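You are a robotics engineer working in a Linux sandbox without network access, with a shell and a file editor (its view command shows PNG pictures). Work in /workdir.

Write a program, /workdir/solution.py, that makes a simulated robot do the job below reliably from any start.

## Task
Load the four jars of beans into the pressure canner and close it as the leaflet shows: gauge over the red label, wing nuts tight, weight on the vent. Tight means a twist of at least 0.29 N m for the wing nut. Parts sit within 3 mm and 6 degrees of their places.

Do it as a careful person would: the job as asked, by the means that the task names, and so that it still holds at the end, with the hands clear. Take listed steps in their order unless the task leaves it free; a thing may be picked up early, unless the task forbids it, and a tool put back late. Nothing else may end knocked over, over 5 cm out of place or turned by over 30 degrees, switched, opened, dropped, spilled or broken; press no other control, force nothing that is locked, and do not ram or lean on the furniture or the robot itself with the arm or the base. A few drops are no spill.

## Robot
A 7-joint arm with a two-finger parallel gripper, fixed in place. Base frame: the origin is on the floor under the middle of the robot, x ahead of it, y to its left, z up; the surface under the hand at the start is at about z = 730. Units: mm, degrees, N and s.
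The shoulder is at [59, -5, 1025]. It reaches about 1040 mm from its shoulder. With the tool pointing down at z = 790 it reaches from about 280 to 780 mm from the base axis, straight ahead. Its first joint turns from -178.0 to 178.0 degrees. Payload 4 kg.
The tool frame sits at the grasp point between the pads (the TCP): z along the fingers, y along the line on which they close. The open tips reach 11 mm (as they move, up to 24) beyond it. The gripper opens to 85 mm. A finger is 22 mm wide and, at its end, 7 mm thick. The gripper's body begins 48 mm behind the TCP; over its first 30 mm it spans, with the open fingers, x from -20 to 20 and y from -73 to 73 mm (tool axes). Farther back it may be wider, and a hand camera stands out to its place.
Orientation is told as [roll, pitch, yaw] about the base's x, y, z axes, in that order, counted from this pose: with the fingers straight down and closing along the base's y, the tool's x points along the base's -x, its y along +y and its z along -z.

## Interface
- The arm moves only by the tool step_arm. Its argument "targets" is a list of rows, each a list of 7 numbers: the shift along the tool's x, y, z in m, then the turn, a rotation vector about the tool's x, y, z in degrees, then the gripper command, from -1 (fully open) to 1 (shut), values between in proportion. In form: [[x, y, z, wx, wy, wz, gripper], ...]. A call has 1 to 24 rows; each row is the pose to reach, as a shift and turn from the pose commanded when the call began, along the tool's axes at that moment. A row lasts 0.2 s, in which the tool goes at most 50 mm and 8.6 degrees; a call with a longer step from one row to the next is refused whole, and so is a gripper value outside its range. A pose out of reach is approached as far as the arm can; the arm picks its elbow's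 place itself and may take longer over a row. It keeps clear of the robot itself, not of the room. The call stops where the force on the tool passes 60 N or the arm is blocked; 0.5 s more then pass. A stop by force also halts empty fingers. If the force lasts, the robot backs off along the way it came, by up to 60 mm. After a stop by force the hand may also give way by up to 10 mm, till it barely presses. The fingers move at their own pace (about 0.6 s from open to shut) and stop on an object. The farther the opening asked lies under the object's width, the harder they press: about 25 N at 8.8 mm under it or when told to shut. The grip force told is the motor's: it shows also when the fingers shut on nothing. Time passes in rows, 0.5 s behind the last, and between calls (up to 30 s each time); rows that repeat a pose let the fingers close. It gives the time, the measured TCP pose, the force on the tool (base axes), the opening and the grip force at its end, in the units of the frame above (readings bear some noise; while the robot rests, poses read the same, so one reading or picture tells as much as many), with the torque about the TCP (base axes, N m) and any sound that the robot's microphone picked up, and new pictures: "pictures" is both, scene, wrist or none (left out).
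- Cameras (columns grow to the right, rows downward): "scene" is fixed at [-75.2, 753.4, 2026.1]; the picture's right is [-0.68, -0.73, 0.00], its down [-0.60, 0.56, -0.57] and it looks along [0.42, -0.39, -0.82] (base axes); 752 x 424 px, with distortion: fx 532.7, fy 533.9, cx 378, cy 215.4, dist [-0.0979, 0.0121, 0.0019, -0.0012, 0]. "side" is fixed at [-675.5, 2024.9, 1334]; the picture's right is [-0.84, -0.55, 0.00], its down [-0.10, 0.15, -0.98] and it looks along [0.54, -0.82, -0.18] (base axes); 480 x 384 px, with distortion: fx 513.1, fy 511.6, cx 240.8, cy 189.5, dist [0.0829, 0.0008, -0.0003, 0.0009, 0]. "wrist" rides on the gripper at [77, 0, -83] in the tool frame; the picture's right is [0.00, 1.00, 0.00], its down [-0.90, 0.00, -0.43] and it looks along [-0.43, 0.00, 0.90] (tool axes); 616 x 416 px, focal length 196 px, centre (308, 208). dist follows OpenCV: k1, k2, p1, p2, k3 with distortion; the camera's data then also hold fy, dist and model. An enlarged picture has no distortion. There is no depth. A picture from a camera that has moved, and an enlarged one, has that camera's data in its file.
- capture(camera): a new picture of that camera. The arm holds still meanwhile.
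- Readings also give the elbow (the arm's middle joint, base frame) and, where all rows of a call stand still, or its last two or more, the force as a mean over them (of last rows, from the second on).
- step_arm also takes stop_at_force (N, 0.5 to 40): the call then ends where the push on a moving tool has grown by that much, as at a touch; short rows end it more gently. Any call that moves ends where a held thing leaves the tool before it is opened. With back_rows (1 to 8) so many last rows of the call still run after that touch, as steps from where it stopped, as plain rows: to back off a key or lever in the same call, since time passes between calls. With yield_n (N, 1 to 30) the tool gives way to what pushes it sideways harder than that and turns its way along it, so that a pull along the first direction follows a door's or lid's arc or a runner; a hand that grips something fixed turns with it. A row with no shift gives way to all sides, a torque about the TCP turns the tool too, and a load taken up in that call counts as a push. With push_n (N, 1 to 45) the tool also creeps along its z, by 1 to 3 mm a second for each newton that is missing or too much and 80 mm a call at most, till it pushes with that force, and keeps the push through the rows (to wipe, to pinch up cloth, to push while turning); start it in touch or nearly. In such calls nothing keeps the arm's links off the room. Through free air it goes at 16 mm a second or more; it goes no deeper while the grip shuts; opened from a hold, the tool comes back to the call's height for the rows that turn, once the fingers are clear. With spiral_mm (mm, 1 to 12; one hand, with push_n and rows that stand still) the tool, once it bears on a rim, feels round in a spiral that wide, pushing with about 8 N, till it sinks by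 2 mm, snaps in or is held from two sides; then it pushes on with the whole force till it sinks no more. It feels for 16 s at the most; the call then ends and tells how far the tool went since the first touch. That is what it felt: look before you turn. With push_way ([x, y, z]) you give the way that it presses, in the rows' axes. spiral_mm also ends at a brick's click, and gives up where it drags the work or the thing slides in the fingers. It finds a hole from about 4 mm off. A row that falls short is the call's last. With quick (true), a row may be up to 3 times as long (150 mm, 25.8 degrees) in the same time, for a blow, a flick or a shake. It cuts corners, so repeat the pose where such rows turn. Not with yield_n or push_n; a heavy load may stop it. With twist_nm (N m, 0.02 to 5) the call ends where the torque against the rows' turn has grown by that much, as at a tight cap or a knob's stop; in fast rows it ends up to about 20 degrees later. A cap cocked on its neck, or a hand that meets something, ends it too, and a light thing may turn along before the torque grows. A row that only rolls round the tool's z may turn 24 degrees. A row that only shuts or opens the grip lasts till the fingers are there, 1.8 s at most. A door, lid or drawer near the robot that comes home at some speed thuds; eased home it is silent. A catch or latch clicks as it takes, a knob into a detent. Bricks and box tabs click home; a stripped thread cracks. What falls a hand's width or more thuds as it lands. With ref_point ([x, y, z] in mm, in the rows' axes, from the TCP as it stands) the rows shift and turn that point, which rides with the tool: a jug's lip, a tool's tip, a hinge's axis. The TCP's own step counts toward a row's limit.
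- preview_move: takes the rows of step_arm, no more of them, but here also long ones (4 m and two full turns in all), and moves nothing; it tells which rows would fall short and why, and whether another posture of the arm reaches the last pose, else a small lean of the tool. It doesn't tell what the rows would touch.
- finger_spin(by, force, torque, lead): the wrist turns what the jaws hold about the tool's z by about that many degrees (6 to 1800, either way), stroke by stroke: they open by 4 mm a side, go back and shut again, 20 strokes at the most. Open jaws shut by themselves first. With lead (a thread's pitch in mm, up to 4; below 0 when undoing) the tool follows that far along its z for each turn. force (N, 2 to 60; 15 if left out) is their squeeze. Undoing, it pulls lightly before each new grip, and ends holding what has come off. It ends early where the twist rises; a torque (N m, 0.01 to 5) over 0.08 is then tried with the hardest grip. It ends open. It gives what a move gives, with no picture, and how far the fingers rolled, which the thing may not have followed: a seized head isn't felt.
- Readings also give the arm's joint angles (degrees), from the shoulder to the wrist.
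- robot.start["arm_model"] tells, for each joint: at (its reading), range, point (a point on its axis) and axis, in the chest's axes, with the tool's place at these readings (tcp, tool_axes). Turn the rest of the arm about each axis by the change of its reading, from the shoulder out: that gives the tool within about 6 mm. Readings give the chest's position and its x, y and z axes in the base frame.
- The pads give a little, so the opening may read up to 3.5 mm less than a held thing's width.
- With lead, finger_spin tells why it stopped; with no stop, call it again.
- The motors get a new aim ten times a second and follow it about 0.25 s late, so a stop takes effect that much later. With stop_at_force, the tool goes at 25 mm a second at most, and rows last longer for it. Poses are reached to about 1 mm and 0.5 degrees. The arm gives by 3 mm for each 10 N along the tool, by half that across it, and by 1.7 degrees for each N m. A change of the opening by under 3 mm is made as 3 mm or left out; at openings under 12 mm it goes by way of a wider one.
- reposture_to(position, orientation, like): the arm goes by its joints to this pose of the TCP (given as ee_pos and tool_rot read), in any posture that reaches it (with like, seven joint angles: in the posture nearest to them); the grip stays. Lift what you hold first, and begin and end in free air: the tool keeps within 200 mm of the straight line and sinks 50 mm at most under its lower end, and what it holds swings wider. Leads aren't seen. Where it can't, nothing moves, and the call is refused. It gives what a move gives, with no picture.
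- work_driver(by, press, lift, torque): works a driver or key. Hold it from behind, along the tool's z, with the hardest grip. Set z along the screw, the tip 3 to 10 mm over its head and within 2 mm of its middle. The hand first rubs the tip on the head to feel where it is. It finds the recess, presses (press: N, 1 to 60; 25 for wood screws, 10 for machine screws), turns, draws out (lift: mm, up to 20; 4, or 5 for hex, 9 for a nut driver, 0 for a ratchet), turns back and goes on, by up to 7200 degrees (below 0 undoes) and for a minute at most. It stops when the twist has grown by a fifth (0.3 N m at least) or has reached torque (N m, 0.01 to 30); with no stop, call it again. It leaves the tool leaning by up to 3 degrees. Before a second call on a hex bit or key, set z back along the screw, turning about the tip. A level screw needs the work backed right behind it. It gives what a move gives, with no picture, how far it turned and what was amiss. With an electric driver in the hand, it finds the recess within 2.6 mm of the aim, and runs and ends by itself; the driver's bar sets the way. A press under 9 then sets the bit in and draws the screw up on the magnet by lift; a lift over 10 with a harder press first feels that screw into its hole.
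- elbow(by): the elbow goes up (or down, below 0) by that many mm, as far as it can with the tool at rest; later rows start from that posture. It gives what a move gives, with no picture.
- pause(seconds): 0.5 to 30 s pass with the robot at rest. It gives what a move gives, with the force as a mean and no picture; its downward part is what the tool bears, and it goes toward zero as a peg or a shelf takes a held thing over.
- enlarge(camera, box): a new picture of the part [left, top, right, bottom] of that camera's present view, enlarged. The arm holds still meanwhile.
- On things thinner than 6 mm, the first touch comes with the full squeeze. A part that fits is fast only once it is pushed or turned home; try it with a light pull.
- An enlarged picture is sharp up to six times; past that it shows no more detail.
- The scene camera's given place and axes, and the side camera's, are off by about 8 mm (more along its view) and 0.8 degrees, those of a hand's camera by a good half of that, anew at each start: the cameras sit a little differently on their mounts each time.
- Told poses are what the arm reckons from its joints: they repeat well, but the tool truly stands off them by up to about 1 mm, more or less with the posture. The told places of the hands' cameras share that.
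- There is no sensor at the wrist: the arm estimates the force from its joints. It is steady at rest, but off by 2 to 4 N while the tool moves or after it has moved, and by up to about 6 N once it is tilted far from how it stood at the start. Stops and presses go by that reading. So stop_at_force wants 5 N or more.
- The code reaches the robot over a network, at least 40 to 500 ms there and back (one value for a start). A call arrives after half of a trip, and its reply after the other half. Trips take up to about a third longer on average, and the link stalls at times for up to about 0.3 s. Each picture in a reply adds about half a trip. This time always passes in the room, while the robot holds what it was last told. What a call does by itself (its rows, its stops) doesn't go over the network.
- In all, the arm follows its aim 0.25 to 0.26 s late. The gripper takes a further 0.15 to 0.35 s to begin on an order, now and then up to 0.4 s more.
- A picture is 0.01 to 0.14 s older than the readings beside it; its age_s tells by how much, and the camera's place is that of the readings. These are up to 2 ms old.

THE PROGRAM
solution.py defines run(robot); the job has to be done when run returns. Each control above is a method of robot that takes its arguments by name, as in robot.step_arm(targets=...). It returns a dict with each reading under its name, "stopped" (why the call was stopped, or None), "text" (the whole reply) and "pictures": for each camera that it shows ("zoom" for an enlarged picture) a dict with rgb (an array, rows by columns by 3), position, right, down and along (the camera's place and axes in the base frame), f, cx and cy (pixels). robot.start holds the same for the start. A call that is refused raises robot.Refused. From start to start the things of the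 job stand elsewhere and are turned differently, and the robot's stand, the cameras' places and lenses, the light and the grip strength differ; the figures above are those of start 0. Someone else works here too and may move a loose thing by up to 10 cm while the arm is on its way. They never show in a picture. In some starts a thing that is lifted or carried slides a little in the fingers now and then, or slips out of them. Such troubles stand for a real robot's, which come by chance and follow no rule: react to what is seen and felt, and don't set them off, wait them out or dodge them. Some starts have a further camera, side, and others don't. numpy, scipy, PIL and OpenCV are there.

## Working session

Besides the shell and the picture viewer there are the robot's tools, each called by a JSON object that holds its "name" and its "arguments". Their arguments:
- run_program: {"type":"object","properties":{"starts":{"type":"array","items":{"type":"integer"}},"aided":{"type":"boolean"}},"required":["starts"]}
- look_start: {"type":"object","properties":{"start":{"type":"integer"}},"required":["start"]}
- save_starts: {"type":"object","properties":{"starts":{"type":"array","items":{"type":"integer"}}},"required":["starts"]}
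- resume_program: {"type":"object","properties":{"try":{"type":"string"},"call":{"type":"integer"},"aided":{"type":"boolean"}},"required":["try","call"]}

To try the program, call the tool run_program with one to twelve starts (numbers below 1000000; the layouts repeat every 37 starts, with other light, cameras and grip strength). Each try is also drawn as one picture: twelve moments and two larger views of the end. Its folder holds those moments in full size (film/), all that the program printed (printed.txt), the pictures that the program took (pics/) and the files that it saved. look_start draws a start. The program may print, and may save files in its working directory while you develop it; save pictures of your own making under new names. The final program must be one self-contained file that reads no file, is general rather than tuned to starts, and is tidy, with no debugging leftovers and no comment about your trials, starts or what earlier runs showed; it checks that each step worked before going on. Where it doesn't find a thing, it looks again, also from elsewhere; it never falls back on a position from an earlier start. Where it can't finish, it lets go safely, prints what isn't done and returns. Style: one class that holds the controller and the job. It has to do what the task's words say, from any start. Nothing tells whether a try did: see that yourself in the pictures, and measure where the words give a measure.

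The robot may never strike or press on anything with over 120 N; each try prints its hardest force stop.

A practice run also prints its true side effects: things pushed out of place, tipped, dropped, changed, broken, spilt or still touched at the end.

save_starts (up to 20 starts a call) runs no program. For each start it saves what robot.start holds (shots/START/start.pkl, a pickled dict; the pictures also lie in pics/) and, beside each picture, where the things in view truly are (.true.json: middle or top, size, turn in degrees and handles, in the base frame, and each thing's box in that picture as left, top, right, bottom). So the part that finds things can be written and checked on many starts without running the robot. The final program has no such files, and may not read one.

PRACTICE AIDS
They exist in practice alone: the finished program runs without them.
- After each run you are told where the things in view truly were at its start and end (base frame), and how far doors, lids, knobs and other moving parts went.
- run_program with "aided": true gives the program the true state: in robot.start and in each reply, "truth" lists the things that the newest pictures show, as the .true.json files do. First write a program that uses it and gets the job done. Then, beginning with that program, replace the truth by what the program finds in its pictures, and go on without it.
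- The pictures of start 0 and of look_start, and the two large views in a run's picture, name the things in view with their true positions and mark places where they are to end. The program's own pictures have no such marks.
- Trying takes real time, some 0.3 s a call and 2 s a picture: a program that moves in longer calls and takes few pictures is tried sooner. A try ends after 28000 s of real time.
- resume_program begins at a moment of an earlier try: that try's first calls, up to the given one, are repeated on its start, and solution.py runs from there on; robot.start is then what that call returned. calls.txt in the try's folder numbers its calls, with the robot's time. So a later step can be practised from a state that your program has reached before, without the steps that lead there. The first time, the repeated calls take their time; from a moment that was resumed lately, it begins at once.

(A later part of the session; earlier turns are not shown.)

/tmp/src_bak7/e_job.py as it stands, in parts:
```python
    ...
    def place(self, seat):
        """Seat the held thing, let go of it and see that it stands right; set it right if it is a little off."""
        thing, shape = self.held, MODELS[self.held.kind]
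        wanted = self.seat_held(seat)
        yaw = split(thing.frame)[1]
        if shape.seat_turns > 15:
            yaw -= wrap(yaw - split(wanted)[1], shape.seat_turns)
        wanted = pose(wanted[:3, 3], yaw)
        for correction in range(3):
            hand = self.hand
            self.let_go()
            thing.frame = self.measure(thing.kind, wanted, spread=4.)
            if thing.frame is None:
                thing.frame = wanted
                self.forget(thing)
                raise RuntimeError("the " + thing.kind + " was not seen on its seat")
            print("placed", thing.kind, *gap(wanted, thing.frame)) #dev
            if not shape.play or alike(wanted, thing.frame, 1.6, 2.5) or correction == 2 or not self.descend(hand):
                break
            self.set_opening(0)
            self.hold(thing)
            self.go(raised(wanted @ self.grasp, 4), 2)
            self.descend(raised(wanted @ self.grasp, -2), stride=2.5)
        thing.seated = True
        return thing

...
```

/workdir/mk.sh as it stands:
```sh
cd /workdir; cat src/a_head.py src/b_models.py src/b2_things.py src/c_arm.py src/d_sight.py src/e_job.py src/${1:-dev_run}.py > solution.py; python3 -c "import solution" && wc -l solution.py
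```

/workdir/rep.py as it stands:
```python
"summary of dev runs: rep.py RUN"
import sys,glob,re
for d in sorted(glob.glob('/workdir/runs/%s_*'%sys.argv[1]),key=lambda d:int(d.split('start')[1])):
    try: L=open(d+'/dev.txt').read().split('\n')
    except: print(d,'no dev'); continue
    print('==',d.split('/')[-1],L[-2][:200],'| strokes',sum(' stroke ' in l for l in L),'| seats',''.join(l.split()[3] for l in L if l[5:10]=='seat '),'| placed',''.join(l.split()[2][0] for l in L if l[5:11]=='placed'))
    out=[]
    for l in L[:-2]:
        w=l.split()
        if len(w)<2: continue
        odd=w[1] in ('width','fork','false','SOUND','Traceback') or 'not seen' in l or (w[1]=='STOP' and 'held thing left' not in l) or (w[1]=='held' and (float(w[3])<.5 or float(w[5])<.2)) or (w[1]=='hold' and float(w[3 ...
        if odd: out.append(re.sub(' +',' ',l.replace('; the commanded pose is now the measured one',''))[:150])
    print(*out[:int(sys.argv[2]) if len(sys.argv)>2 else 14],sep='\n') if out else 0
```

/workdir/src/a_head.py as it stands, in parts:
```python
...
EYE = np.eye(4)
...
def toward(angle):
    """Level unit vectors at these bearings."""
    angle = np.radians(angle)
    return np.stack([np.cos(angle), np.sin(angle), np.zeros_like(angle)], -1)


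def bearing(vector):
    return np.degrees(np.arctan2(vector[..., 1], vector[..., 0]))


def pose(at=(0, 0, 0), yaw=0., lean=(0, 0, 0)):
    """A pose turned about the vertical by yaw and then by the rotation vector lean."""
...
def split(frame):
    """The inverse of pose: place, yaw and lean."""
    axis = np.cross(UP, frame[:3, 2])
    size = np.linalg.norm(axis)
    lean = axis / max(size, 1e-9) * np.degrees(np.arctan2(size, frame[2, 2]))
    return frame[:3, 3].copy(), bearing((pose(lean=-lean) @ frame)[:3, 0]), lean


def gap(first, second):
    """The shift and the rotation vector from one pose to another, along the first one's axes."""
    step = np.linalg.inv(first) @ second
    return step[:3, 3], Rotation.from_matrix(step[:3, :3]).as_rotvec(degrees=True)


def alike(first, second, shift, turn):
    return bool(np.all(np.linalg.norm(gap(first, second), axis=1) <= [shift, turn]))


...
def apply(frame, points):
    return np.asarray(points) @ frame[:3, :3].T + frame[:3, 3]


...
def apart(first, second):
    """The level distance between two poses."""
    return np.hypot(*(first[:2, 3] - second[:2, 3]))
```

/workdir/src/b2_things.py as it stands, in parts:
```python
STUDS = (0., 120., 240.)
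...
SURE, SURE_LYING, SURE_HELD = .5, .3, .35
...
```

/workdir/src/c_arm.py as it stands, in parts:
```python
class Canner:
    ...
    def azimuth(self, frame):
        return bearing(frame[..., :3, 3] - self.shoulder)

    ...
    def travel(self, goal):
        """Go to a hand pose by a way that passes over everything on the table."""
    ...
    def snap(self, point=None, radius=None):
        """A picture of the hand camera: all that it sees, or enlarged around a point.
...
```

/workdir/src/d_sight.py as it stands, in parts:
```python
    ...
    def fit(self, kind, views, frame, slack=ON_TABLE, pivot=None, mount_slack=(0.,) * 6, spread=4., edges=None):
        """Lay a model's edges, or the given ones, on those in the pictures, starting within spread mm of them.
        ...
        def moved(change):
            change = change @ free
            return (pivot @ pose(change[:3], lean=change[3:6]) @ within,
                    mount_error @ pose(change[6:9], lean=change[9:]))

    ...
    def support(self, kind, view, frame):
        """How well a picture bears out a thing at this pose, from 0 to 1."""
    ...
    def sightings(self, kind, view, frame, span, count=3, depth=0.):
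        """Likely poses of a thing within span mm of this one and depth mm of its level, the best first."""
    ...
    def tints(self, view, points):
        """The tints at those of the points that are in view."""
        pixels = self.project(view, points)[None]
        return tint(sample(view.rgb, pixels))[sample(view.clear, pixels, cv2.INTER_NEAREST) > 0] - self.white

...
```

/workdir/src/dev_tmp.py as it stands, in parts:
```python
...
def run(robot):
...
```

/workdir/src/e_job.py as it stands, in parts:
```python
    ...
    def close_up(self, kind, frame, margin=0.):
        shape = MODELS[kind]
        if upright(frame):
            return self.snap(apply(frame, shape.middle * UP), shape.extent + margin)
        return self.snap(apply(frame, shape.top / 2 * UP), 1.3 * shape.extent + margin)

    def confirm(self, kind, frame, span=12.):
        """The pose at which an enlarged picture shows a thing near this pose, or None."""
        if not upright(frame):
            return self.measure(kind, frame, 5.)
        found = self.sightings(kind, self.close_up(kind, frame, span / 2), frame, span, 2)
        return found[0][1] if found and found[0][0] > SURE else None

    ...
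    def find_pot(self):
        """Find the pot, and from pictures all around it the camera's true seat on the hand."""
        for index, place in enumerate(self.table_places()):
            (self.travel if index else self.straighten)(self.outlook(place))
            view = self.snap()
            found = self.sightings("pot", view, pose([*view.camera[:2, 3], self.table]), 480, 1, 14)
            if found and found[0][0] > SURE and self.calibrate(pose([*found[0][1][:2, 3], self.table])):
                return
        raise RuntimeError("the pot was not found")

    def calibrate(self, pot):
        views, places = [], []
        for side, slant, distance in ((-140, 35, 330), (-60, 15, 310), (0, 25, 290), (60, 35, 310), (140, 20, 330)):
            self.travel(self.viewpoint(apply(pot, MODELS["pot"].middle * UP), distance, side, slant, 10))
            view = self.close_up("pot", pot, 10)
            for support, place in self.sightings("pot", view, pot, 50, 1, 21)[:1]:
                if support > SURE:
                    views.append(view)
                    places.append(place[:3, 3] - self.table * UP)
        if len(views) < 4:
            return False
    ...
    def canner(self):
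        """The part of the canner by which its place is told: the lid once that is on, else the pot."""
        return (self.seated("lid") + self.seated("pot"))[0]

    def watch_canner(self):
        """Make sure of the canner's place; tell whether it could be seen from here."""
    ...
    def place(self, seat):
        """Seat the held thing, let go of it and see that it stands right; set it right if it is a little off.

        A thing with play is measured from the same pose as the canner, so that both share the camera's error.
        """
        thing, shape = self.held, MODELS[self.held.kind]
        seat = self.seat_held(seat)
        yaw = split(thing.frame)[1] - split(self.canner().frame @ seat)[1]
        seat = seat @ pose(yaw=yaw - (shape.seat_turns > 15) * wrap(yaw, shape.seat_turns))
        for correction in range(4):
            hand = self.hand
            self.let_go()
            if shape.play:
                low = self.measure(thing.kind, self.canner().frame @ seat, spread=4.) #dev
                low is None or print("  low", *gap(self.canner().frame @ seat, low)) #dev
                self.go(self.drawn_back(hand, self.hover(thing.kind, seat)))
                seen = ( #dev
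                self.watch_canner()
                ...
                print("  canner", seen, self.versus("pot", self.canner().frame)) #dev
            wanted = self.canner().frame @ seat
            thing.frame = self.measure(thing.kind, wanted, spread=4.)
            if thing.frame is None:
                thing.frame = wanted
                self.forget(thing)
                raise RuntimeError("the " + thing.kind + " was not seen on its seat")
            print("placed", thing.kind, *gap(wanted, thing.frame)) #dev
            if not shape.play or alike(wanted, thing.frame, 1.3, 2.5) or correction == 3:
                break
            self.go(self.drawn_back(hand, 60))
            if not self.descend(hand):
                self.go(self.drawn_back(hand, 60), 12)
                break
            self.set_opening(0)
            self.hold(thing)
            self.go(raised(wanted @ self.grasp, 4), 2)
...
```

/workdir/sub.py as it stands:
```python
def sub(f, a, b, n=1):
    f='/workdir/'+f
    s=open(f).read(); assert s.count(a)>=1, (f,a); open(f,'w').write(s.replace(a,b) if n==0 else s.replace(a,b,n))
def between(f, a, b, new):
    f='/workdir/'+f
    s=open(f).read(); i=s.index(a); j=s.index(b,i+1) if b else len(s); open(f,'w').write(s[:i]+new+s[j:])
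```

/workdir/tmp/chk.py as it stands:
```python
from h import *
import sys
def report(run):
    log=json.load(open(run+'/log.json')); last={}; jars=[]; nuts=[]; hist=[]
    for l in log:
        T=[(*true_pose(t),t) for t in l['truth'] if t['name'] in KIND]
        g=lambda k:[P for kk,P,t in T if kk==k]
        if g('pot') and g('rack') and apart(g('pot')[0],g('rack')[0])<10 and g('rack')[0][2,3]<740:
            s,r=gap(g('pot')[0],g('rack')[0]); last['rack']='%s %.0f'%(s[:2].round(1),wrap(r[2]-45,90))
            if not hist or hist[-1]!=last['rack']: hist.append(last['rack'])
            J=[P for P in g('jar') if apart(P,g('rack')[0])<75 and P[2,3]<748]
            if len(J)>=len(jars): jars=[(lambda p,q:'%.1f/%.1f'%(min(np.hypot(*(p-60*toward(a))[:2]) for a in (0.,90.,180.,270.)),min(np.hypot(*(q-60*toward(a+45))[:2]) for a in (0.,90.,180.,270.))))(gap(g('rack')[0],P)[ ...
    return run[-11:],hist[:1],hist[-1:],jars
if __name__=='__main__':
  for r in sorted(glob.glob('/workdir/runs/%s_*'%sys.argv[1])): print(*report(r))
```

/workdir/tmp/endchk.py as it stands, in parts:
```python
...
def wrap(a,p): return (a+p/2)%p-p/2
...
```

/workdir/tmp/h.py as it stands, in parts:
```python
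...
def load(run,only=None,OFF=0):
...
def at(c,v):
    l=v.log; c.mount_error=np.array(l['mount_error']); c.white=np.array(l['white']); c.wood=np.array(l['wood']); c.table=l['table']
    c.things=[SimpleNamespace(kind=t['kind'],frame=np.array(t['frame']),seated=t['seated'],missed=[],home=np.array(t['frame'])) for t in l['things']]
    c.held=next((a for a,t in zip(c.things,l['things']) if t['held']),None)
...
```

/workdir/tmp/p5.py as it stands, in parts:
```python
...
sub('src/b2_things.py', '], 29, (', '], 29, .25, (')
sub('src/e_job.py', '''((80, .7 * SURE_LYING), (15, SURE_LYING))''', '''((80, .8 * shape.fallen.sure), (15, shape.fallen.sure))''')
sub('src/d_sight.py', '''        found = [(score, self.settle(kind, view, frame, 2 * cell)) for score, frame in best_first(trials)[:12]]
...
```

```bash
cd /workdir; cp /tmp/src_bak7/e_job.py src/e_job.py; python3 - <<'E'
from sub import *
f='src/e_job.py'
sub(f,'''        for correction in range(3):''','''        for correction in range(4):''')
sub(f,'alike(wanted, thing.frame, 1.6, 2.5) or correction == 2','alike(wanted, thing.frame, 1.3, 2.5) or correction == 3')
E
sed -n '/def calibrate/,/def scan/p;/def watch_canner/,/# ----/p' src/e_job.py | grep -n "" | sed -n '20,36p;38,80p'
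```

```text
20:            label = apply(turn, LABEL)
21:            facing = [view for view in views if (view.camera[:3, 3] - label[0]) @ turn[:3, 0] < -20]
22:            red = max([self.share(view, label, (.6, -.3), (2.5, .4)) for view in facing], default=0)
23:            return red + sum(self.support("pot", view, turn) for view in views)
24:
25:        pot = max((pot @ pose(yaw=yaw) for yaw in STUDS), key=evidence)
26:        pot = self.fit("pot", views, pot, (30, 30, .5, 0, 0, 10), mount_slack=(5, 5, 5, .5, .5, .5))
27:        if min(self.support("pot", view, pot) for view in views) < SURE:
28:            self.mount_error, self.white = EYE, np.zeros(2)
29:            return False
30:        self.table = pot[2, 3]
31:        fan = np.vstack([radius * toward(np.arange(-90., 91, 6)) for radius in (150, 180, 210)])
32:        self.wood = np.median(np.vstack([
33:            self.tints(view, apply(pose(pot[:3, 3], bearing(view.camera[:3, 3] - pot[:3, 3])), fan))
34:            for view in views]), 0)
35:        self.enlist("pot", pot, seated=True)
36:        return True
38:    def scan(self, span=480.):
39:    def watch_canner(self):
40:        """Make sure of the canner's place; tell whether it could be seen from here."""
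41:        base = self.canner()
42:        view = self.close_up(base.kind, base.frame)
43:        frame = self.fit(base.kind, [view], base.frame, (1, 1, 0, 0, 0, .4), spread=2.5)
44:        if self.support(base.kind, view, frame) < SURE:
45:            return False
46:        self.shift_canner(frame)
47:        return True
48:
49:    def shift_canner(self, frame):
50:        shift = frame @ np.linalg.inv(self.canner().frame)
51:        for thing in self.things:
52:            if thing.seated:
53:                thing.frame = shift @ thing.frame
54:
55:    def find_canner(self):
56:        """Look for the canner from beside it, where a held thing does not hide it."""
57:        base = self.canner()
58:        radius = self.radius(base.frame)
59:        aside = np.degrees(np.arccos(np.clip((radius ** 2 + 470 ** 2 - 350 ** 2) / (2 * radius * 470), -1, 1)))
60:        aside *= 1 if self.azimuth(self.hand) > self.azimuth(base.frame) else -1
61:        _, yaw, lean = split(self.grasp if self.held else EYE)
62:        lean = apply(pose(yaw=-yaw), lean)
63:        for turn in (aside, -aside, .7 * aside, -.7 * aside):
64:            point = np.r_[self.shoulder[:2], self.table + 390] + 470 * toward(self.azimuth(base.frame) + turn)
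65:            heading = bearing(base.frame[:3, 3] - point) + (80 + lean[1] / 2) * np.sign(turn)
66:            self.travel(pose(point, heading) @ pose(lean=lean))
67:            for support, frame in self.sightings(base.kind, self.snap(), base.frame, 200, 2)[:1]:
68:                frame = self.confirm(base.kind, frame) if support > .35 else None
69:                if frame is not None:
70:                    yaw = wrap(gap(base.frame, frame)[1][2], 120)
71:                    print("canner", gap(base.frame, frame)[0], round(yaw, 1)) #dev
72:                    if apart(base.frame, frame) > 5 or abs(yaw) > 2.5:
73:                        self.shift_canner(pose(frame[:3, 3], split(base.frame)[1] + yaw))
74:                    return
75:        raise RuntimeError("the canner is no longer to be seen")
76:
77:    # --------------------------------------------------------------- taking
```

```bash
cd /workdir; python3 - <<'E'
from sub import *
f='src/e_job.py'
between(f,'''        pot = max((pot @ pose(yaw=yaw) for yaw in STUDS), key=evidence)''','''        self.table = pot[2, 3]''','''        pot = max((pot @ pose(yaw=yaw) for yaw in STUDS), key=evidence)
        joint_fit = functools.partial(self.fit, "pot", views, pot, (30, 30, .5, 0, 0, 10),
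                                      mount_slack=(5, 5, 5, .5, .5, .5))
        pot = joint_fit()
        if min(self.support("pot", view, pot) for view in views) < SURE:
            self.mount_error, self.white = EYE, np.zeros(2)
            return False
''')
E
cd tmp; cat > t33.py <<'E'
from h import *
from multiprocessing import Pool
def me(M): s,r=gap(EYE,M); return np.r_[s,r]
def f(run):
    c,V,T=load(run,lambda l:('calibrate' in l['tag'] or 'confirm find_canner' in l['tag'] or 'watch_canner' in l['tag']) and not any(t['kind']=='lid' and t['seated'] for t in l['things']))
    cal=[v for v in V if 'calibrate' in v.tag][-5:]; side=[v for v in V if 'find_canner' in v.tag][:2]; top=[v for v in V if 'watch_canner' in v.tag]
    at(c,top[0]); pot=c.things[0].frame; M0=c.mount_error; c.things=c.things[:1]
    pot=pose([*pot[:2,3],730],split(pot)[1]); rng=np.random.default_rng(1)
    S=dict(slack=(30,30,.5,0,0,10),mount_slack=(5,5,5,.5,.5,.5))
    for i in range(2): c.fit('pot',cal+side,pot,**S)
    ref=c.mount_error; out=[]
    for spread in (4.,6.,8.):
        e=[]
        for k in range(6):
            a=k*60.; r=.7*toward(a)
            c.mount_error=ref@pose([0,0,310],lean=r)@pose([0,0,-310])
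            c.fit('pot',cal+side,pot,spread=spread,**S)
            e.append(np.linalg.norm(gap(ref,c.mount_error)[1]))
        out.append(max(e))
    return run[-11:],np.array(out)
if __name__=='__main__':
  for o in Pool(2).map(f,sorted(glob.glob('/workdir/runs/04[37]_*'))): print(*o)
E
time python3 t33.py
```

```text
043_start37 [0.03 0.03 0.03]
043_start39 [0.02 0.02 0.02]
043_start40 [0.04 0.03 0.03]
043_start41 [0.03 0.03 0.03]
043_start42 [0.06 0.06 0.04]
043_start43 [0.05 0.02 0.02]
043_start44 [0.02 0.02 0.02]
043_start45 [0.02 0.02 0.02]
047_start50 [0.02 0.02 0.02]
047_start51 [0.03 0.03 0.03]
047_start52 [0.03 0.03 0.03]
047_start53 [0.02 0.02 0.02]
047_start54 [0.02 0.03 0.02]
047_start55 [0.04 0.04 0.04]
real	0m23.807s
user	0m40.237s
sys	0m0.882s
```

```bash
cd /workdir; python3 - <<'E'
from sub import *
f='src/e_job.py'
sub(f,'''            self.mount_error, self.white = EYE, np.zeros(2)
            return False
        self.table = pot[2, 3]
        fan = np.vstack([radius * toward(np.arange(-90., 91, 6)) for radius in (150, 180, 210)])
        self.wood = np.median(np.vstack([
            self.tints(view, apply(pose(pot[:3, 3], bearing(view.camera[:3, 3] - pot[:3, 3])), fan))
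            for view in views]), 0)
''','''            self.mount_error, self.white = EYE, np.zeros(2)
            return False
        fan = np.vstack([radius * toward(np.arange(-90., 91, 6)) for radius in (150, 180, 210)])
        self.wood = np.median(np.vstack([
            self.tints(view, apply(pose(pot[:3, 3], bearing(view.camera[:3, 3] - pot[:3, 3])), fan))
            for view in views]), 0)
        for hand in self.flanks(pot)[:2]:
            self.travel(hand)
            views.append(self.close_up("pot", pot, 10))
        first = self.mount_error #dev
        pot = joint_fit(spread=6.)
        print("CAL", *(np.round(x, 2).tolist() for x in gap(first, self.mount_error)), [round(self.support("pot", view, pot), 2) for view in views]) #dev
        self.table = pot[2, 3]
''')
sub(f,'''    def calibrate(self, pot):
''','''    def calibrate(self, pot):
        """Measure the pot and the camera's seat together; views from afar tell the seat's turn from its shift."""
''')
sub(f,'''"""Find the pot, and from pictures all around it the camera's true seat on the hand."""''','''"""Search the table for the pot, by which the camera is then calibrated."""''')
between(f,'    def watch_canner(self):','    # ------', '''    def watch_canner(self):
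        """Make sure of the canner's place; tell whether it could be seen from here."""
        base = self.canner()
        view = self.close_up(base.kind, base.frame)
        frame = self.fit(base.kind, [view], base.frame, (1, 1, 0, 0, 0, .4), spread=2.5)
        if self.support(base.kind, view, frame) < SURE:
            frame = self.confirm(base.kind, base.frame, 20)
            print("RECONFIRM", frame is not None and gap(base.frame, frame)) #dev
            if frame is None:
                return False
        self.shift_canner(frame)
        return True

    def shift_canner(self, frame):
        """Take the canner to stand at this pose, or at its nearest like, with all that is seated in and on it."""
        old = self.canner().frame
        yaw = split(old)[1] + wrap(split(frame)[1] - split(old)[1], 120)
        shift = pose(frame[:3, 3], yaw) @ np.linalg.inv(old)
        for thing in self.things:
            if thing.seated:
                thing.frame = shift @ thing.frame

    def flanks(self, frame):
        """Hand poses that show the canner at this pose from beside it, where a held thing does not hide it."""
        radius = self.radius(frame)
        aside = np.degrees(np.arccos(np.clip((radius ** 2 + 470 ** 2 - 350 ** 2) / (2 * radius * 470), -1, 1)))
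        aside *= 1 if self.azimuth(self.hand) > self.azimuth(frame) else -1
        _, yaw, lean = split(self.grasp if self.held else EYE)
        lean = apply(pose(yaw=-yaw), lean)
        hands = []
        for turn in (aside, -aside, .7 * aside, -.7 * aside):
            point = np.r_[self.shoulder[:2], self.table + 390] + 470 * toward(self.azimuth(frame) + turn)
            heading = bearing(frame[:3, 3] - point) + (80 + lean[1] / 2) * np.sign(turn)
            hands.append(pose(point, heading) @ pose(lean=lean))
        return hands

    def find_canner(self):
        """Look for the canner from beside it. That view is rough, and counts only if it has clearly moved."""
        base = self.canner()
        for hand in self.flanks(base.frame):
            self.travel(hand)
            for support, frame in self.sightings(base.kind, self.snap(), base.frame, 200, 2)[:1]:
                frame = self.confirm(base.kind, frame) if support > .35 else None
                if frame is not None:
                    print("canner", gap(base.frame, frame)[0], round(wrap(gap(base.frame, frame)[1][2], 120), 1)) #dev
                    if apart(base.frame, frame) > 7 or abs(wrap(gap(base.frame, frame)[1][2], 120)) > 3:
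                        self.shift_canner(frame)
                    return
        raise RuntimeError("the canner is no longer to be seen")

''')
E
grep -n "shift_canner" src/*.py | grep -v dev_tmp; sh mk.sh; awk 'length>120 && !/#dev$/ {print FILENAME": "FNR}' src/e_job.py
```

```text
src/e_job.py:192:        self.shift_canner(frame)
src/e_job.py:195:    def shift_canner(self, frame):
src/e_job.py:228:                        self.shift_canner(frame)
src/e_job.py:558:                    self.shift_canner(pose(ear[:3, 3] - post()[:3, 3]) @ self.canner().frame)
src/e_job.py:682:            self.shift_canner(pose(frame[:3, 3] - nut.frame[:3, 3]) @ self.canner().frame)
1698 solution.py
```

{"name": "run_program", "arguments": {"starts": [51,56,57,58,59,60,61,62], "aided": true}}

```text
start 51: the program ran to its end; ended at 1698 s after 868 calls; force stops 0; side effects: none; picture: runs/048_start51/film.png
truly, at the start (base frame, mm): canner pot middle [582.0, 67.0, 813.0], turned -93.0 degrees; jar rack middle [660.0, 357.0, 792.0], turned 3.0 degrees; bean jar middle [389.0, 488.0, 782.0], turned -165.0 degrees; bean jar middle [441.0, 386.0, 782.0], turned -96.0 degrees; bean jar middle [423.0, 300.0, 782.0], turned -62.0 degrees; bean jar middle [352.0, 156.0, 782.0], turned 12.0 degrees; canner lid middle [630.0, -242.0, 768.0], turned -98.0 degrees; vent weight middle [426.0, -345.0, 750.0], turned 60.0 degrees; wing nut middle [418.0, 122.0, 742.0], turned 93.0 degrees; wing nut middle [369.0, -177.0, 742.0], turned 57.0 degrees; wing nut middle [367.0, -317.0, 742.0], turned 96.0 degrees
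truly, at the end (base frame, mm): canner pot middle [584.0, 67.0, 813.0], turned -94.0 degrees; jar rack middle [566.0, 69.0, 798.0], turned -4.0 degrees; bean jar middle [611.0, 108.0, 796.0], turned -176.0 degrees; bean jar middle [528.0, 115.0, 796.0], turned 168.0 degrees; bean jar middle [605.0, 23.0, 796.0], turned -139.0 degrees; bean jar middle [521.0, 30.0, 796.0], turned 37.0 degrees; canner lid middle [584.0, 67.0, 906.0], turned -95.0 degrees; vent weight middle [629.0, 63.0, 923.0], turned 106.0 degrees; wing nut middle [492.0, -42.0, 895.0], turned -55.0 degrees; wing nut middle [508.0, 188.0, 895.0], turned 3.0 degrees; wing nut middle [699.0, 59.0, 895.0], turned 172.0 degrees; leaflet middle [911.0, 319.0, 863.0], turned -89.0 degrees
DONE 1697.6

start 56: the program ran to its end; ended at 2777 s after 1555 calls; force stops 0; side effects: none; picture: runs/048_start56/film.png
truly, at the start (base frame, mm): canner pot middle [574.0, 478.0, 813.0], turned -42.0 degrees; jar rack middle [372.0, 693.0, 792.0], turned -24.0 degrees; bean jar middle [153.0, 642.0, 782.0], turned 31.0 degrees; bean jar middle [219.0, 551.0, 782.0], turned -39.0 degrees; bean jar middle [296.0, 507.0, 782.0], turned -23.0 degrees; bean jar middle [317.0, 392.0, 782.0], turned -175.0 degrees; canner lid middle [814.0, 254.0, 768.0], turned -157.0 degrees; vent weight middle [615.0, 145.0, 750.0], turned 76.0 degrees; wing nut middle [471.0, 286.0, 742.0], turned -5.0 degrees; wing nut middle [679.0, 69.0, 742.0], turned -1.0 degrees; wing nut middle [742.0, -1.0, 742.0], turned 66.0 degrees
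truly, at the end (base frame, mm): canner pot middle [574.0, 478.0, 813.0], turned -42.0 degrees; jar rack middle [562.0, 465.0, 798.0], turned -42.0 degrees; bean jar middle [558.0, 524.0, 796.0], turned 41.0 degrees; bean jar middle [501.0, 461.0, 796.0], turned -111.0 degrees; bean jar middle [565.0, 405.0, 796.0], turned 6.0 degrees; bean jar middle [622.0, 467.0, 796.0], turned 144.0 degrees; canner lid middle [573.0, 478.0, 906.0], turned -42.0 degrees; vent weight middle [582.0, 493.0, 913.0], turned 143.0 degrees; wing nut middle [602.0, 338.0, 895.0], turned 8.0 degrees; wing nut middle [432.0, 493.0, 895.0], turned 22.0 degrees; wing nut middle [652.0, 563.0, 895.0], turned -153.0 degrees
FAILED 1555 Not done: weight on the vent. Cause: not found: weight 2776.7

start 57: the program ran to its end; ended at 1688 s after 777 calls; force stops 0; side effects: none; picture: runs/048_start57/film.png
truly, at the start (base frame, mm): canner pot middle [500.0, 403.0, 813.0], turned -47.0 degrees; jar rack middle [313.0, 598.0, 792.0], turned -51.0 degrees; bean jar middle [86.0, 606.0, 782.0], turned 117.0 degrees; bean jar middle [180.0, 490.0, 782.0], turned -28.0 degrees; bean jar middle [259.0, 363.0, 782.0], turned 79.0 degrees; bean jar middle [329.0, 241.0, 782.0], turned 127.0 degrees; canner lid middle [727.0, 169.0, 768.0], turned -42.0 degrees; vent weight middle [685.0, -63.0, 750.0], turned -103.0 degrees; wing nut middle [467.0, 187.0, 742.0], turned 18.0 degrees; wing nut middle [512.0, 90.0, 742.0], turned 17.0 degrees; wing nut middle [627.0, -21.0, 742.0], turned -91.0 degrees
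truly, at the end (base frame, mm): canner pot middle [500.0, 403.0, 813.0], turned -47.0 degrees; jar rack middle [487.0, 391.0, 798.0], turned -47.0 degrees; bean jar middle [428.0, 393.0, 796.0], turned 18.0 degrees; bean jar middle [485.0, 331.0, 796.0], turned -13.0 degrees; bean jar middle [489.0, 451.0, 796.0], turned 108.0 degrees; bean jar middle [547.0, 388.0, 796.0], turned 84.0 degrees; canner lid middle [500.0, 403.0, 906.0], turned -47.0 degrees; vent weight middle [532.0, 433.0, 923.0], turned -60.0 degrees; wing nut middle [517.0, 261.0, 895.0], turned -2.0 degrees; wing nut middle [585.0, 481.0, 895.0], turned 12.0 degrees; wing nut middle [360.0, 430.0, 895.0], turned 39.0 degrees; leaflet middle [488.0, 814.0, 863.0], turned -44.0 degrees
DONE 1687.8

start 58: the program ran to its end; ended at 1524 s after 728 calls; force stops 0; side effects: none; picture: runs/048_start58/film.png
truly, at the start (base frame, mm): canner pot middle [654.0, 70.0, 813.0], turned -89.0 degrees; jar rack middle [652.0, 389.0, 792.0], turned -106.0 degrees; bean jar middle [475.0, 509.0, 782.0], turned -76.0 degrees; bean jar middle [470.0, 403.0, 782.0], turned -125.0 degrees; bean jar middle [480.0, 261.0, 782.0], turned 86.0 degrees; bean jar middle [429.0, 139.0, 782.0], turned -82.0 degrees; canner lid middle [634.0, -221.0, 768.0], turned -91.0 degrees; vent weight middle [462.0, -244.0, 750.0], turned -133.0 degrees; wing nut middle [454.0, -116.0, 742.0], turned -53.0 degrees; wing nut middle [494.0, -394.0, 742.0], turned -159.0 degrees; wing nut middle [427.0, -321.0, 742.0], turned -144.0 degrees
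truly, at the end (base frame, mm): canner pot middle [654.0, 70.0, 813.0], turned -90.0 degrees; jar rack middle [636.0, 71.0, 798.0], turned -90.0 degrees; bean jar middle [594.0, 28.0, 796.0], turned -69.0 degrees; bean jar middle [594.0, 113.0, 796.0], turned 147.0 degrees; bean jar middle [677.0, 113.0, 796.0], turned 101.0 degrees; bean jar middle [678.0, 28.0, 796.0], turned -155.0 degrees; canner lid middle [654.0, 70.0, 906.0], turned -90.0 degrees; vent weight middle [698.0, 69.0, 923.0], turned -103.0 degrees; wing nut middle [568.0, 185.0, 895.0], turned -9.0 degrees; wing nut middle [769.0, 71.0, 895.0], turned 151.0 degrees; wing nut middle [570.0, -46.0, 895.0], turned 153.0 degrees
DONE 1523.8

start 59: the program ran to its end; ended at 1750 s after 765 calls; force stops 0; side effects: cn weight is still touched; picture: runs/048_start59/film.png
truly, at the start (base frame, mm): canner pot middle [492.0, 386.0, 813.0], turned -45.0 degrees; jar rack middle [324.0, 600.0, 792.0], turned -42.0 degrees; bean jar middle [148.0, 650.0, 782.0], turned -48.0 degrees; bean jar middle [147.0, 529.0, 782.0], turned -35.0 degrees; bean jar middle [237.0, 441.0, 782.0], turned -40.0 degrees; bean jar middle [390.0, 232.0, 782.0], turned 106.0 degrees; canner lid middle [858.0, 261.0, 768.0], turned -17.0 degrees; vent weight middle [731.0, -9.0, 750.0], turned 32.0 degrees; wing nut middle [531.0, 35.0, 742.0], turned 142.0 degrees; wing nut middle [473.0, 149.0, 742.0], turned -110.0 degrees; wing nut middle [639.0, 113.0, 742.0], turned -162.0 degrees
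truly, at the end (base frame, mm): canner pot middle [493.0, 386.0, 813.0], turned -45.0 degrees; jar rack middle [480.0, 374.0, 798.0], turned -45.0 degrees; bean jar middle [540.0, 373.0, 796.0], turned -136.0 degrees; bean jar middle [480.0, 313.0, 796.0], turned -11.0 degrees; bean jar middle [480.0, 434.0, 796.0], turned -8.0 degrees; bean jar middle [420.0, 373.0, 796.0], turned -159.0 degrees; canner lid middle [492.0, 385.0, 906.0], turned -45.0 degrees; vent weight middle [636.0, 41.0, 1047.0], turned -156.0 degrees; wing nut middle [352.0, 407.0, 895.0], turned -139.0 degrees; wing nut middle [515.0, 245.0, 895.0], turned 10.0 degrees; wing nut middle [574.0, 467.0, 895.0], turned -158.0 degrees
FAILED  764   STOP 1744.8 stopped in row 8: the arm was blocked (forearm on something outside); the commanded pose is now the measured one 1749.6

start 60: the program ran to its end; ended at 1637 s after 762 calls; force stops 0; side effects: none; picture: runs/048_start60/film.png
truly, at the start (base frame, mm): canner pot middle [533.0, 366.0, 813.0], turned -46.0 degrees; jar rack middle [339.0, 589.0, 792.0], turned 60.0 degrees; bean jar middle [104.0, 515.0, 782.0], turned 33.0 degrees; bean jar middle [165.0, 449.0, 782.0], turned -61.0 degrees; bean jar middle [255.0, 385.0, 782.0], turned -56.0 degrees; bean jar middle [276.0, 274.0, 782.0], turned -76.0 degrees; canner lid middle [874.0, 237.0, 768.0], turned -137.0 degrees; vent weight middle [603.0, 6.0, 750.0], turned 132.0 degrees; wing nut middle [556.0, 56.0, 742.0], turned -80.0 degrees; wing nut middle [583.0, 166.0, 742.0], turned -140.0 degrees; wing nut middle [741.0, 66.0, 742.0], turned -75.0 degrees
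truly, at the end (base frame, mm): canner pot middle [533.0, 366.0, 813.0], turned -46.0 degrees; jar rack middle [520.0, 354.0, 798.0], turned 44.0 degrees; bean jar middle [459.0, 354.0, 796.0], turned -41.0 degrees; bean jar middle [519.0, 294.0, 796.0], turned -54.0 degrees; bean jar middle [580.0, 354.0, 796.0], turned -109.0 degrees; bean jar middle [521.0, 414.0, 796.0], turned -29.0 degrees; canner lid middle [534.0, 366.0, 906.0], turned -46.0 degrees; vent weight middle [567.0, 397.0, 923.0], turned 173.0 degrees; wing nut middle [392.0, 391.0, 895.0], turned 29.0 degrees; wing nut middle [552.0, 225.0, 895.0], turned -20.0 degrees; wing nut middle [616.0, 446.0, 895.0], turned 19.0 degrees
DONE 1636.8

start 61: the program ran to its end; ended at 1590 s after 737 calls; force stops 0; side effects: none; picture: runs/048_start61/film.png
truly, at the start (base frame, mm): canner pot middle [433.0, 468.0, 813.0], turned -45.0 degrees; jar rack middle [276.0, 698.0, 792.0], turned -37.0 degrees; bean jar middle [6.0, 670.0, 782.0], turned 25.0 degrees; bean jar middle [79.0, 603.0, 782.0], turned -49.0 degrees; bean jar middle [202.0, 420.0, 782.0], turned 69.0 degrees; bean jar middle [157.0, 511.0, 782.0], turned 26.0 degrees; canner lid middle [655.0, 275.0, 768.0], turned -50.0 degrees; vent weight middle [576.0, 92.0, 750.0], turned 47.0 degrees; wing nut middle [308.0, 313.0, 742.0], turned -131.0 degrees; wing nut middle [393.0, 254.0, 742.0], turned -172.0 degrees; wing nut middle [492.0, 171.0, 742.0], turned 49.0 degrees
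truly, at the end (base frame, mm): canner pot middle [433.0, 467.0, 813.0], turned -45.0 degrees; jar rack middle [420.0, 455.0, 798.0], turned -45.0 degrees; bean jar middle [420.0, 394.0, 796.0], turned -37.0 degrees; bean jar middle [361.0, 454.0, 796.0], turned -142.0 degrees; bean jar middle [420.0, 515.0, 796.0], turned 85.0 degrees; bean jar middle [479.0, 453.0, 796.0], turned -69.0 degrees; canner lid middle [432.0, 466.0, 906.0], turned -45.0 degrees; vent weight middle [464.0, 498.0, 923.0], turned 77.0 degrees; wing nut middle [453.0, 326.0, 895.0], turned 37.0 degrees; wing nut middle [292.0, 490.0, 895.0], turned -143.0 degrees; wing nut middle [514.0, 548.0, 895.0], turned 20.0 degrees
DONE 1589.6

start 62: the program ran to its end; ended at 1468 s after 746 calls; force stops 0; side effects: none; picture: runs/048_start62/film.png
truly, at the start (base frame, mm): canner pot middle [595.0, 262.0, 813.0], turned -89.0 degrees; jar rack middle [597.0, 558.0, 792.0], turned 99.0 degrees; bean jar middle [380.0, 672.0, 782.0], turned -2.0 degrees; bean jar middle [400.0, 586.0, 782.0], turned -87.0 degrees; bean jar middle [392.0, 496.0, 782.0], turned -71.0 degrees; bean jar middle [410.0, 396.0, 782.0], turned -70.0 degrees; canner lid middle [695.0, -27.0, 768.0], turned -1.0 degrees; vent weight middle [400.0, 136.0, 750.0], turned 76.0 degrees; wing nut middle [393.0, 223.0, 742.0], turned 60.0 degrees; wing nut middle [472.0, 47.0, 742.0], turned 79.0 degrees; wing nut middle [481.0, -91.0, 742.0], turned -179.0 degrees
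truly, at the end (base frame, mm): canner pot middle [595.0, 262.0, 813.0], turned -89.0 degrees; jar rack middle [577.0, 262.0, 798.0], turned 91.0 degrees; bean jar middle [537.0, 218.0, 796.0], turned -159.0 degrees; bean jar middle [619.0, 306.0, 796.0], turned -103.0 degrees; bean jar middle [621.0, 220.0, 796.0], turned -180.0 degrees; bean jar middle [535.0, 304.0, 796.0], turned -158.0 degrees; canner lid middle [595.0, 261.0, 906.0], turned -89.0 degrees; vent weight middle [638.0, 262.0, 923.0], turned 49.0 degrees; wing nut middle [509.0, 375.0, 895.0], turned 33.0 degrees; wing nut middle [513.0, 145.0, 895.0], turned 179.0 degrees; wing nut middle [710.0, 264.0, 895.0], turned 167.0 degrees
DONE 1468.0
```

```bash
cd /workdir; python3 rep.py 048 5 | cut -c1-170; cd tmp; python3 chk.py 048; cd ..; grep -h "canner \[" runs/048*/dev.txt | sed 's/.*\[//; s/\].*//' | awk '{printf "%.1f ", sqrt($1*$1+$2*$2)}'; echo; sed -n '/plan weight/,$p' runs/048_start56/dev.txt | cut -c1-170 | head -30; echo; sed -n '/plan weight/,$p' runs/048_start59/dev.txt | cut -c1-200 | head -30
```

```text
== 048_start51 DONE | strokes 39 | seats 0000000000 | placed rjjjjjlnnnw
 23 CAL [2.24, -1.36, 0.29] [-0.18, -0.35, -0.3] [np.float64(0.77), np.float64(0.84), np.float64(0.82), np.float64(0.81), np.float64(0.75), np.float64
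 69 LOST rack
 96 held rack 0.21 was 0.07 231 [ 4.1 -1.3 0.3] [ 0.3 -13.1 -0.1] true[9.2 1.8 0.5] tilt 13/0
 100 held rack 0.22 was 0.1 231 [ 2.9 -2.1 0.4] [ 0.1 -13.6 0. ] true[8.8 2.6 0.5] tilt 13/0
 100 MISHAP the rack would not go onto its seat [565.3 69.4 999. ] None
== 048_start56 FAILED 1555 Not done: weight on the vent. Cause: not found: weight | strokes 39 | seats 000000000 | placed rjjjjjlnnn
 27 CAL [1.18, -1.07, -0.25] [-0.21, -0.11, -0.39] [np.float64(0.79), np.float64(0.85), np.float64(0.85), np.float64(0.82), np.float64(0.8), np.float6
 218 held jar 0.76 was 0.17 0 [-0.2 -0.1 -5. ] [0.3 0.9 0. ] true[ 1.4 -1.8 0.3] tilt 1/1
 243 DRAW [-84.5 -30.9 0. ] 793.5241470088121
 244 DRAWN 702.8470515078286 [1.1, -0.8, -1.8] None
 305 SOUND 465.3 heard: thud
== 048_start57 DONE | strokes 39 | seats 0000000000 | placed rjjjjlnnnw
 27 CAL [-1.19, -0.38, -0.19] [-0.07, 0.3, -0.38] [np.float64(0.79), np.float64(0.82), np.float64(0.8), np.float64(0.85), np.float64(0.82), np.float64
 254 MISHAP the lid slipped out of the fingers [716.5 155.9 834.5] stopped in row 11: the held thing left the tool
 445 false stop [ 0.5 0.3 0.4 0.4 0.5 0. -0. ] [-0.1, -0.2, 1.2]
== 048_start58 DONE | strokes 39 | seats 0000000000 | placed rjjjjlnnnw
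 26 CAL [2.03, -0.91, 0.11] [-0.13, -0.38, 0.11] [np.float64(0.76), np.float64(0.81), np.float64(0.8), np.float64(0.74), np.float64(0.73), np.float64(
 78 held rack 0.89 was 0.17 0 [-0.3 -0.2 -5.2] [ 0. -0. -0.2] true[ 0.7 -0.9 -0.4] tilt 0/0
 207 held jar 0.76 was 0.17 2 [ 0.7 -0.1 -7.8] [ 0.4 2.2 -0. ] true[ 1.1 -0.4 1. ] tilt 3/3
 239 held lid 0.95 was 0.1 4 [ -0.1 0. -15.6] [0.3 0. 0.1] true[ 1.3 -0.3 -0.4] tilt 0/0
== 048_start59 FAILED  764   STOP 1744.8 stopped in row 8: the arm was blocked (forearm on something outside); the commanded pose is now the measured one | strokes 39 | s
 27 CAL [1.29, -1.02, 0.28] [-0.12, -0.2, -0.14] [np.float64(0.78), np.float64(0.83), np.float64(0.82), np.float64(0.8), np.float64(0.79), np.float64(
 245 DRAW [-139.8 6.9 0. ] 827.58304008615
 247 DRAWN 698.0245470968589 [2.5, -0.1, -0.9] None
 727 MISHAP the weight slipped out of the fingers [728.4 -10.2 952.4] stopped in row 6: the held thing left the tool
 733 FOUND weight [726.5 3.3 745.2] -140.50857354754928 [-69.5 -57.2 0. ] true[ 2.2 -0.8 0.8] tilt 90/90
== 048_start60 DONE | strokes 39 | seats 0000000000 | placed rrjjjjlnnnw
 26 CAL [0.62, -2.33, 0.17] [-0.37, -0.07, -0.18] [np.float64(0.79), np.float64(0.8), np.float64(0.77), np.float64(0.81), np.float64(0.81), np.float64
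 71 held rack 0.74 was 0.15 2 [-1.1 0.7 -2.9] [-0.3 -0.1 -3.2] true[ 0.4 -0.8 0.3] tilt 0/0
 246 DRAW [-104.9 -33. 0. ] 841.7280432398211
 247 DRAWN 731.6337964136967 [0.1, -1.3, -2.5] None
== 048_start61 DONE | strokes 39 | seats 0000000000 | placed rjjjjlnnnw
 26 CAL [-0.27, 1.61, -0.32] [0.23, 0.12, -0.33] [np.float64(0.79), np.float64(0.8), np.float64(0.76), np.float64(0.79), np.float64(0.81), np.float64(
 67 SOUND 105.8 heard: thud
 67 MISHAP the rack slipped out of the fingers [ 270.5 685.4 1057.5] stopped in row 6: the held thing left the tool
 267 held lid 0.89 was 0.14 2 [-0.1 0.1 -8.3] [-0. 0.1 -0.1] true[ 1.9 0.4 -0. ] tilt 0/0
 296 held nut 0.68 was 0.08 12 [-0.7 0. -0. ] [ -1.6 -0.2 -13.1] true[2.4 0.5 0.2] tilt 0/0
== 048_start62 DONE | strokes 39 | seats 0000000000 | placed rjjjjlnnnw
 26 CAL [1.61, -0.27, 0.06] [-0.03, -0.31, 0.12] [np.float64(0.79), np.float64(0.86), np.float64(0.85), np.float64(0.83), np.float64(0.81), np.float64
 63 MISHAP the rack slipped out of the fingers [594.9 555.7 962.4] stopped in row 3: the held thing left the tool
 424 false stop [ 0.4 -0. -0. 0. 0.6 -0.1 0.1] [0.7, 0.9, 0.4]
048_start51 ['[-1.1  0.7] 0'] ['[-1.1  0.7] 0'] ['0.5/1.4', '1.5/1.6', '0.8/1.4', '0.5/1.4']
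048_start56 ['[-0.  -0.5] 0'] ['[-0.7  0.2] 0'] ['1.3/2.0', '1.4/2.1', '0.2/0.9', '1.1/1.6']
048_start57 ['[ 0.  -0.6] 0'] ['[-0.7  0.1] 0'] ['1.0/0.6', '0.1/0.6', '0.1/0.8', '0.9/1.4']
048_start58 ['[0.  0.3] -1'] ['[-1.  1.] 0'] ['0.7/0.7', '0.6/0.8', '1.5/2.5', '0.7/1.5']
048_start59 ['[ 0. -0.] 0'] ['[-0.7  0.7] 0'] ['1.0/1.4', '1.0/1.4', '0.0/1.0', '1.0/1.4']
048_start60 ['[ 1.4 -0.3] -1'] ['[-0.7  0.4] 0'] ['1.5/2.2', '0.0/0.8', '1.0/1.1', '0.0/0.8']
048_start61 ['[-1.4 -0. ] 0'] ['[-0.7  0.7] 0'] ['1.0/1.4', '1.4/1.0', '0.0/1.0', '2.2/2.8']
048_start62 ['[0.  0.3] 0'] ['[-1.   0.3] 0'] ['1.9/0.9', '0.9/1.3', '0.9/0.2', '1.2/0.6']
1.6 0.4 0.5 0.5 0.9 1.0 0.5 0.6 0.5 0.9 0.2 0.2 0.3 1.1 0.6 0.7 0.5 0.6 
 751 plan weight 4.1 0 [  0. -16.   0.] [614.5 147.  730.2] [40.5, 51.6, 24.4, 46.8, -19.0, 84.7, -36.9]
 758 plan weight 4.1 15 [  4.1 -15.5   0. ] [614.4 146.7 730.2] [24.1, 33.8, 15.9, 93.5, -16.7, 38.7, 17.2]
 768   measure weight 0.83 [-0.1  0.1  0. ] [ 0.  0. -0.] true[ 0.7 -1.8 -0.2] tilt 0/0
 770   hold weight 0.78 [-0.2  1.   0. ] [ 0.  0. -0.] true[ 0.9 -2.7 -0.2] tilt 0/0
 772 held weight 0.85 was 0.85 0 [ 0. -0.  0.] [-0.1  0.  -0. ] true[ 0.9 -2.4 -0. ] tilt 0/0
 776 held weight 0.65 was 0.64 0 [ 0.1 -0.1  0.1] [-0.2  0.  -0. ] true[ 1.4 -2.2 -0.2] tilt 0/0
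 779 post 0.51 [-0.5  0.4  0. ]
 780   STOP 1572.1 stopped in row 7: the held thing left the tool; the commanded pose is now the measured one
 780 MISHAP the weight slipped out of the fingers [598.2 508.9 960.8] stopped in row 7: the held thing left the tool; the commanded pose is now the measured one
 797   lying weight 80 [7.9 6.5 4.6] true[ -71.6 -221.8  167. ] tilt 87/90
 800   lying weight 80 [5.4 4.2] true[-107.8   -5.4  167. ] tilt 87/90
 806   lying weight 80 [0.4 0.2 0.2] true[ 87.9 -78.3 167. ] tilt 87/90
 809   lying weight 80 [6.1 0.6] true[-88.4  78.5 167. ] tilt 87/90
 812   lying weight 80 [5.9] true[-123.9 -115.7  167. ] tilt 87/90
 815   lying weight 80 [0.1 0.  0. ] true[336.6  54.9 167. ] tilt 87/90
 818   lying weight 80 [0.6 0.4 0.4] true[ 59.5 338.9 167. ] tilt 87/90
 821   lying weight 80 [3.6 1.9 1.8] true[269.9 138.1 167. ] tilt 87/90
 824   lying weight 80 [-0.  0.  0.] true[341.2 -78.5 167. ] tilt 87/90
 827   lying weight 80 [3.3 2.9 2.1] true[195.9 212.3 167. ] tilt 87/90
 830   lying weight 80 [1.1 0.9 0.6] true[  97.9 -361.1  167. ] tilt 87/90
 835   lying weight 80 [-0.  0.  0.] true[-84.2 344.8 167. ] tilt 87/90
 838   lying weight 80 [0. 0. 0.] true[-220.8  194.8  167. ] tilt 87/90
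 841   lying weight 80 [4.9 4.7 4.3] true[220.4 196.3 167. ] tilt 87/90
 844   lying weight 80 [0.1 0.  0. ] true[ 325.7 -381.   167. ] tilt 87/90
 849   lying weight 80 [ 0. -0.  0.] true[-376.9  327.3  167. ] tilt 87/90
 853   lying weight 80 [2.4 2.1 2.1] true[357.3  49.6 167. ] tilt 87/90
 856   lying weight 80 [2.5 2.5 2. ] true[ -0.2 416.5 167. ] tilt 87/90
 860   lying weight 80 [4.2 3.6 3.5] true[332.8  88.1 167. ] tilt 87/90
 863   lying weight 80 [0.4 0.2 0.2] true[483.4 -79.1 167. ] tilt 87/90
 868   lying weight 80 [4.4 4.2 4.1] true[ 68.5 351.9 167. ] tilt 87/90

 712 plan weight 0.1 0 [0. 0. 0.] [728.5  -8.2 729.4] [46.3, 34.6, 30.6, 82.3, -18.3, 67.9, -28.5]
 722   measure weight 0.72 [-0.4  0.1  0. ] [ 0.  0. -0.] true[ 2.6 -0.2  0.6] tilt 0/0
 724   hold weight 0.69 [ 0.1 -0.1  0. ] [ 0.  0. -0.] true[ 2.5 -0.   0.6] tilt 0/0
 726 held weight 0.87 was 0.87 0 [ 0.1 -0.   0.1] [-0.  -0.1 -0. ] true[ 2.4 -0.3  0.5] tilt 0/0
 727   STOP 1671.4 stopped in row 6: the held thing left the tool; the commanded pose is now the measured one
 727 MISHAP the weight slipped out of the fingers [728.4 -10.2 952.4] stopped in row 6: the held thing left the tool; the commanded pose is now the measured one
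 732   lying weight 80 [47.7 46.4 43.1] true[ 2.2 -0.7  0.8] tilt 90/90
 733   lying weight 15 [55.8 51.4 51.2] true[ 2.2 -0.8  0.8] tilt 90/90
 733 FOUND weight [726.5   3.3 745.2] -140.50857354754928 [-69.5 -57.2   0. ] true[ 2.2 -0.8  0.8] tilt 90/90
 733 TURN weight 28.3 31.2 True [712.   20.9 757.4] 129.49142645245072 [-19.3 -15.9   0. ] [632.1  42.  752.1] -100.00000000000001 [-64.   11.3   0. ]
 741   measure weight 0.58 [-0.4  0.  -0.5] [ 0.  -0.3 -0. ] true[ 1.6 -0.7  0.8] tilt 90/90
 745   measure weight 0.78 [-0.2  0.  -0.1] [-0.   0.6  0. ] true[ 1.5 -0.7  0.8] tilt 90/90
 747   hold weight 0.75 [-0.4  0.   0.4] [-0.   0.1  0. ] true[ 1.5 -1.2  0.8] tilt 90/90
 749 held weight 0.76 was 0.76 0 [-0.5  0.  -0.5] [0.1 0.  0. ] true[ 2.  -1.1  0.1] tilt 90/90
 757 held weight 0.54 was 0.11 77 [-0.1  0.1 -2.3] [0.3 3.4 0. ] true[ 1.7 -0.7  1.6] tilt 2/4
 758   STOP 1734.2 stopped in row 1: the arm was blocked (forearm on something outside); the commanded pose is now the measured one
 758 MISHAP the arm was stopped on its way [641.5  53.8 801.3] stopped in row 1: the arm was blocked (forearm on something outside); the commanded pose is now the measured one
 759 held weight 0.61 was 0.53 0 [ 0.4 -0.   0.1] [ 0.1 -1.   0. ] true[ 1.5 -0.8  2.1] tilt 2/3
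 760   STOP 1735.9 stopped in row 1: the arm was blocked (forearm on something outside); the commanded pose is now the measured one
 761 Traceback (most recent call last):
  File "solution.py", line 1640, in work
    steps[0][1]()
    ~~~~~~~~~~~^^
  File "solution.py", line 1631, in put_weight_on
    self.persist(self.bring, "weight", pose([VENT, 0, 35]))
    ~~~~~~~~~~~~^^^^^^^^^^^^^^^^^^^^^^^^^^^^^^^^^^^^^^^^^^^
  File "solution.py", line 1605, in persist
    raise mishap
  File "solution.py", line 1600, in persist
    return action(*arguments)
```

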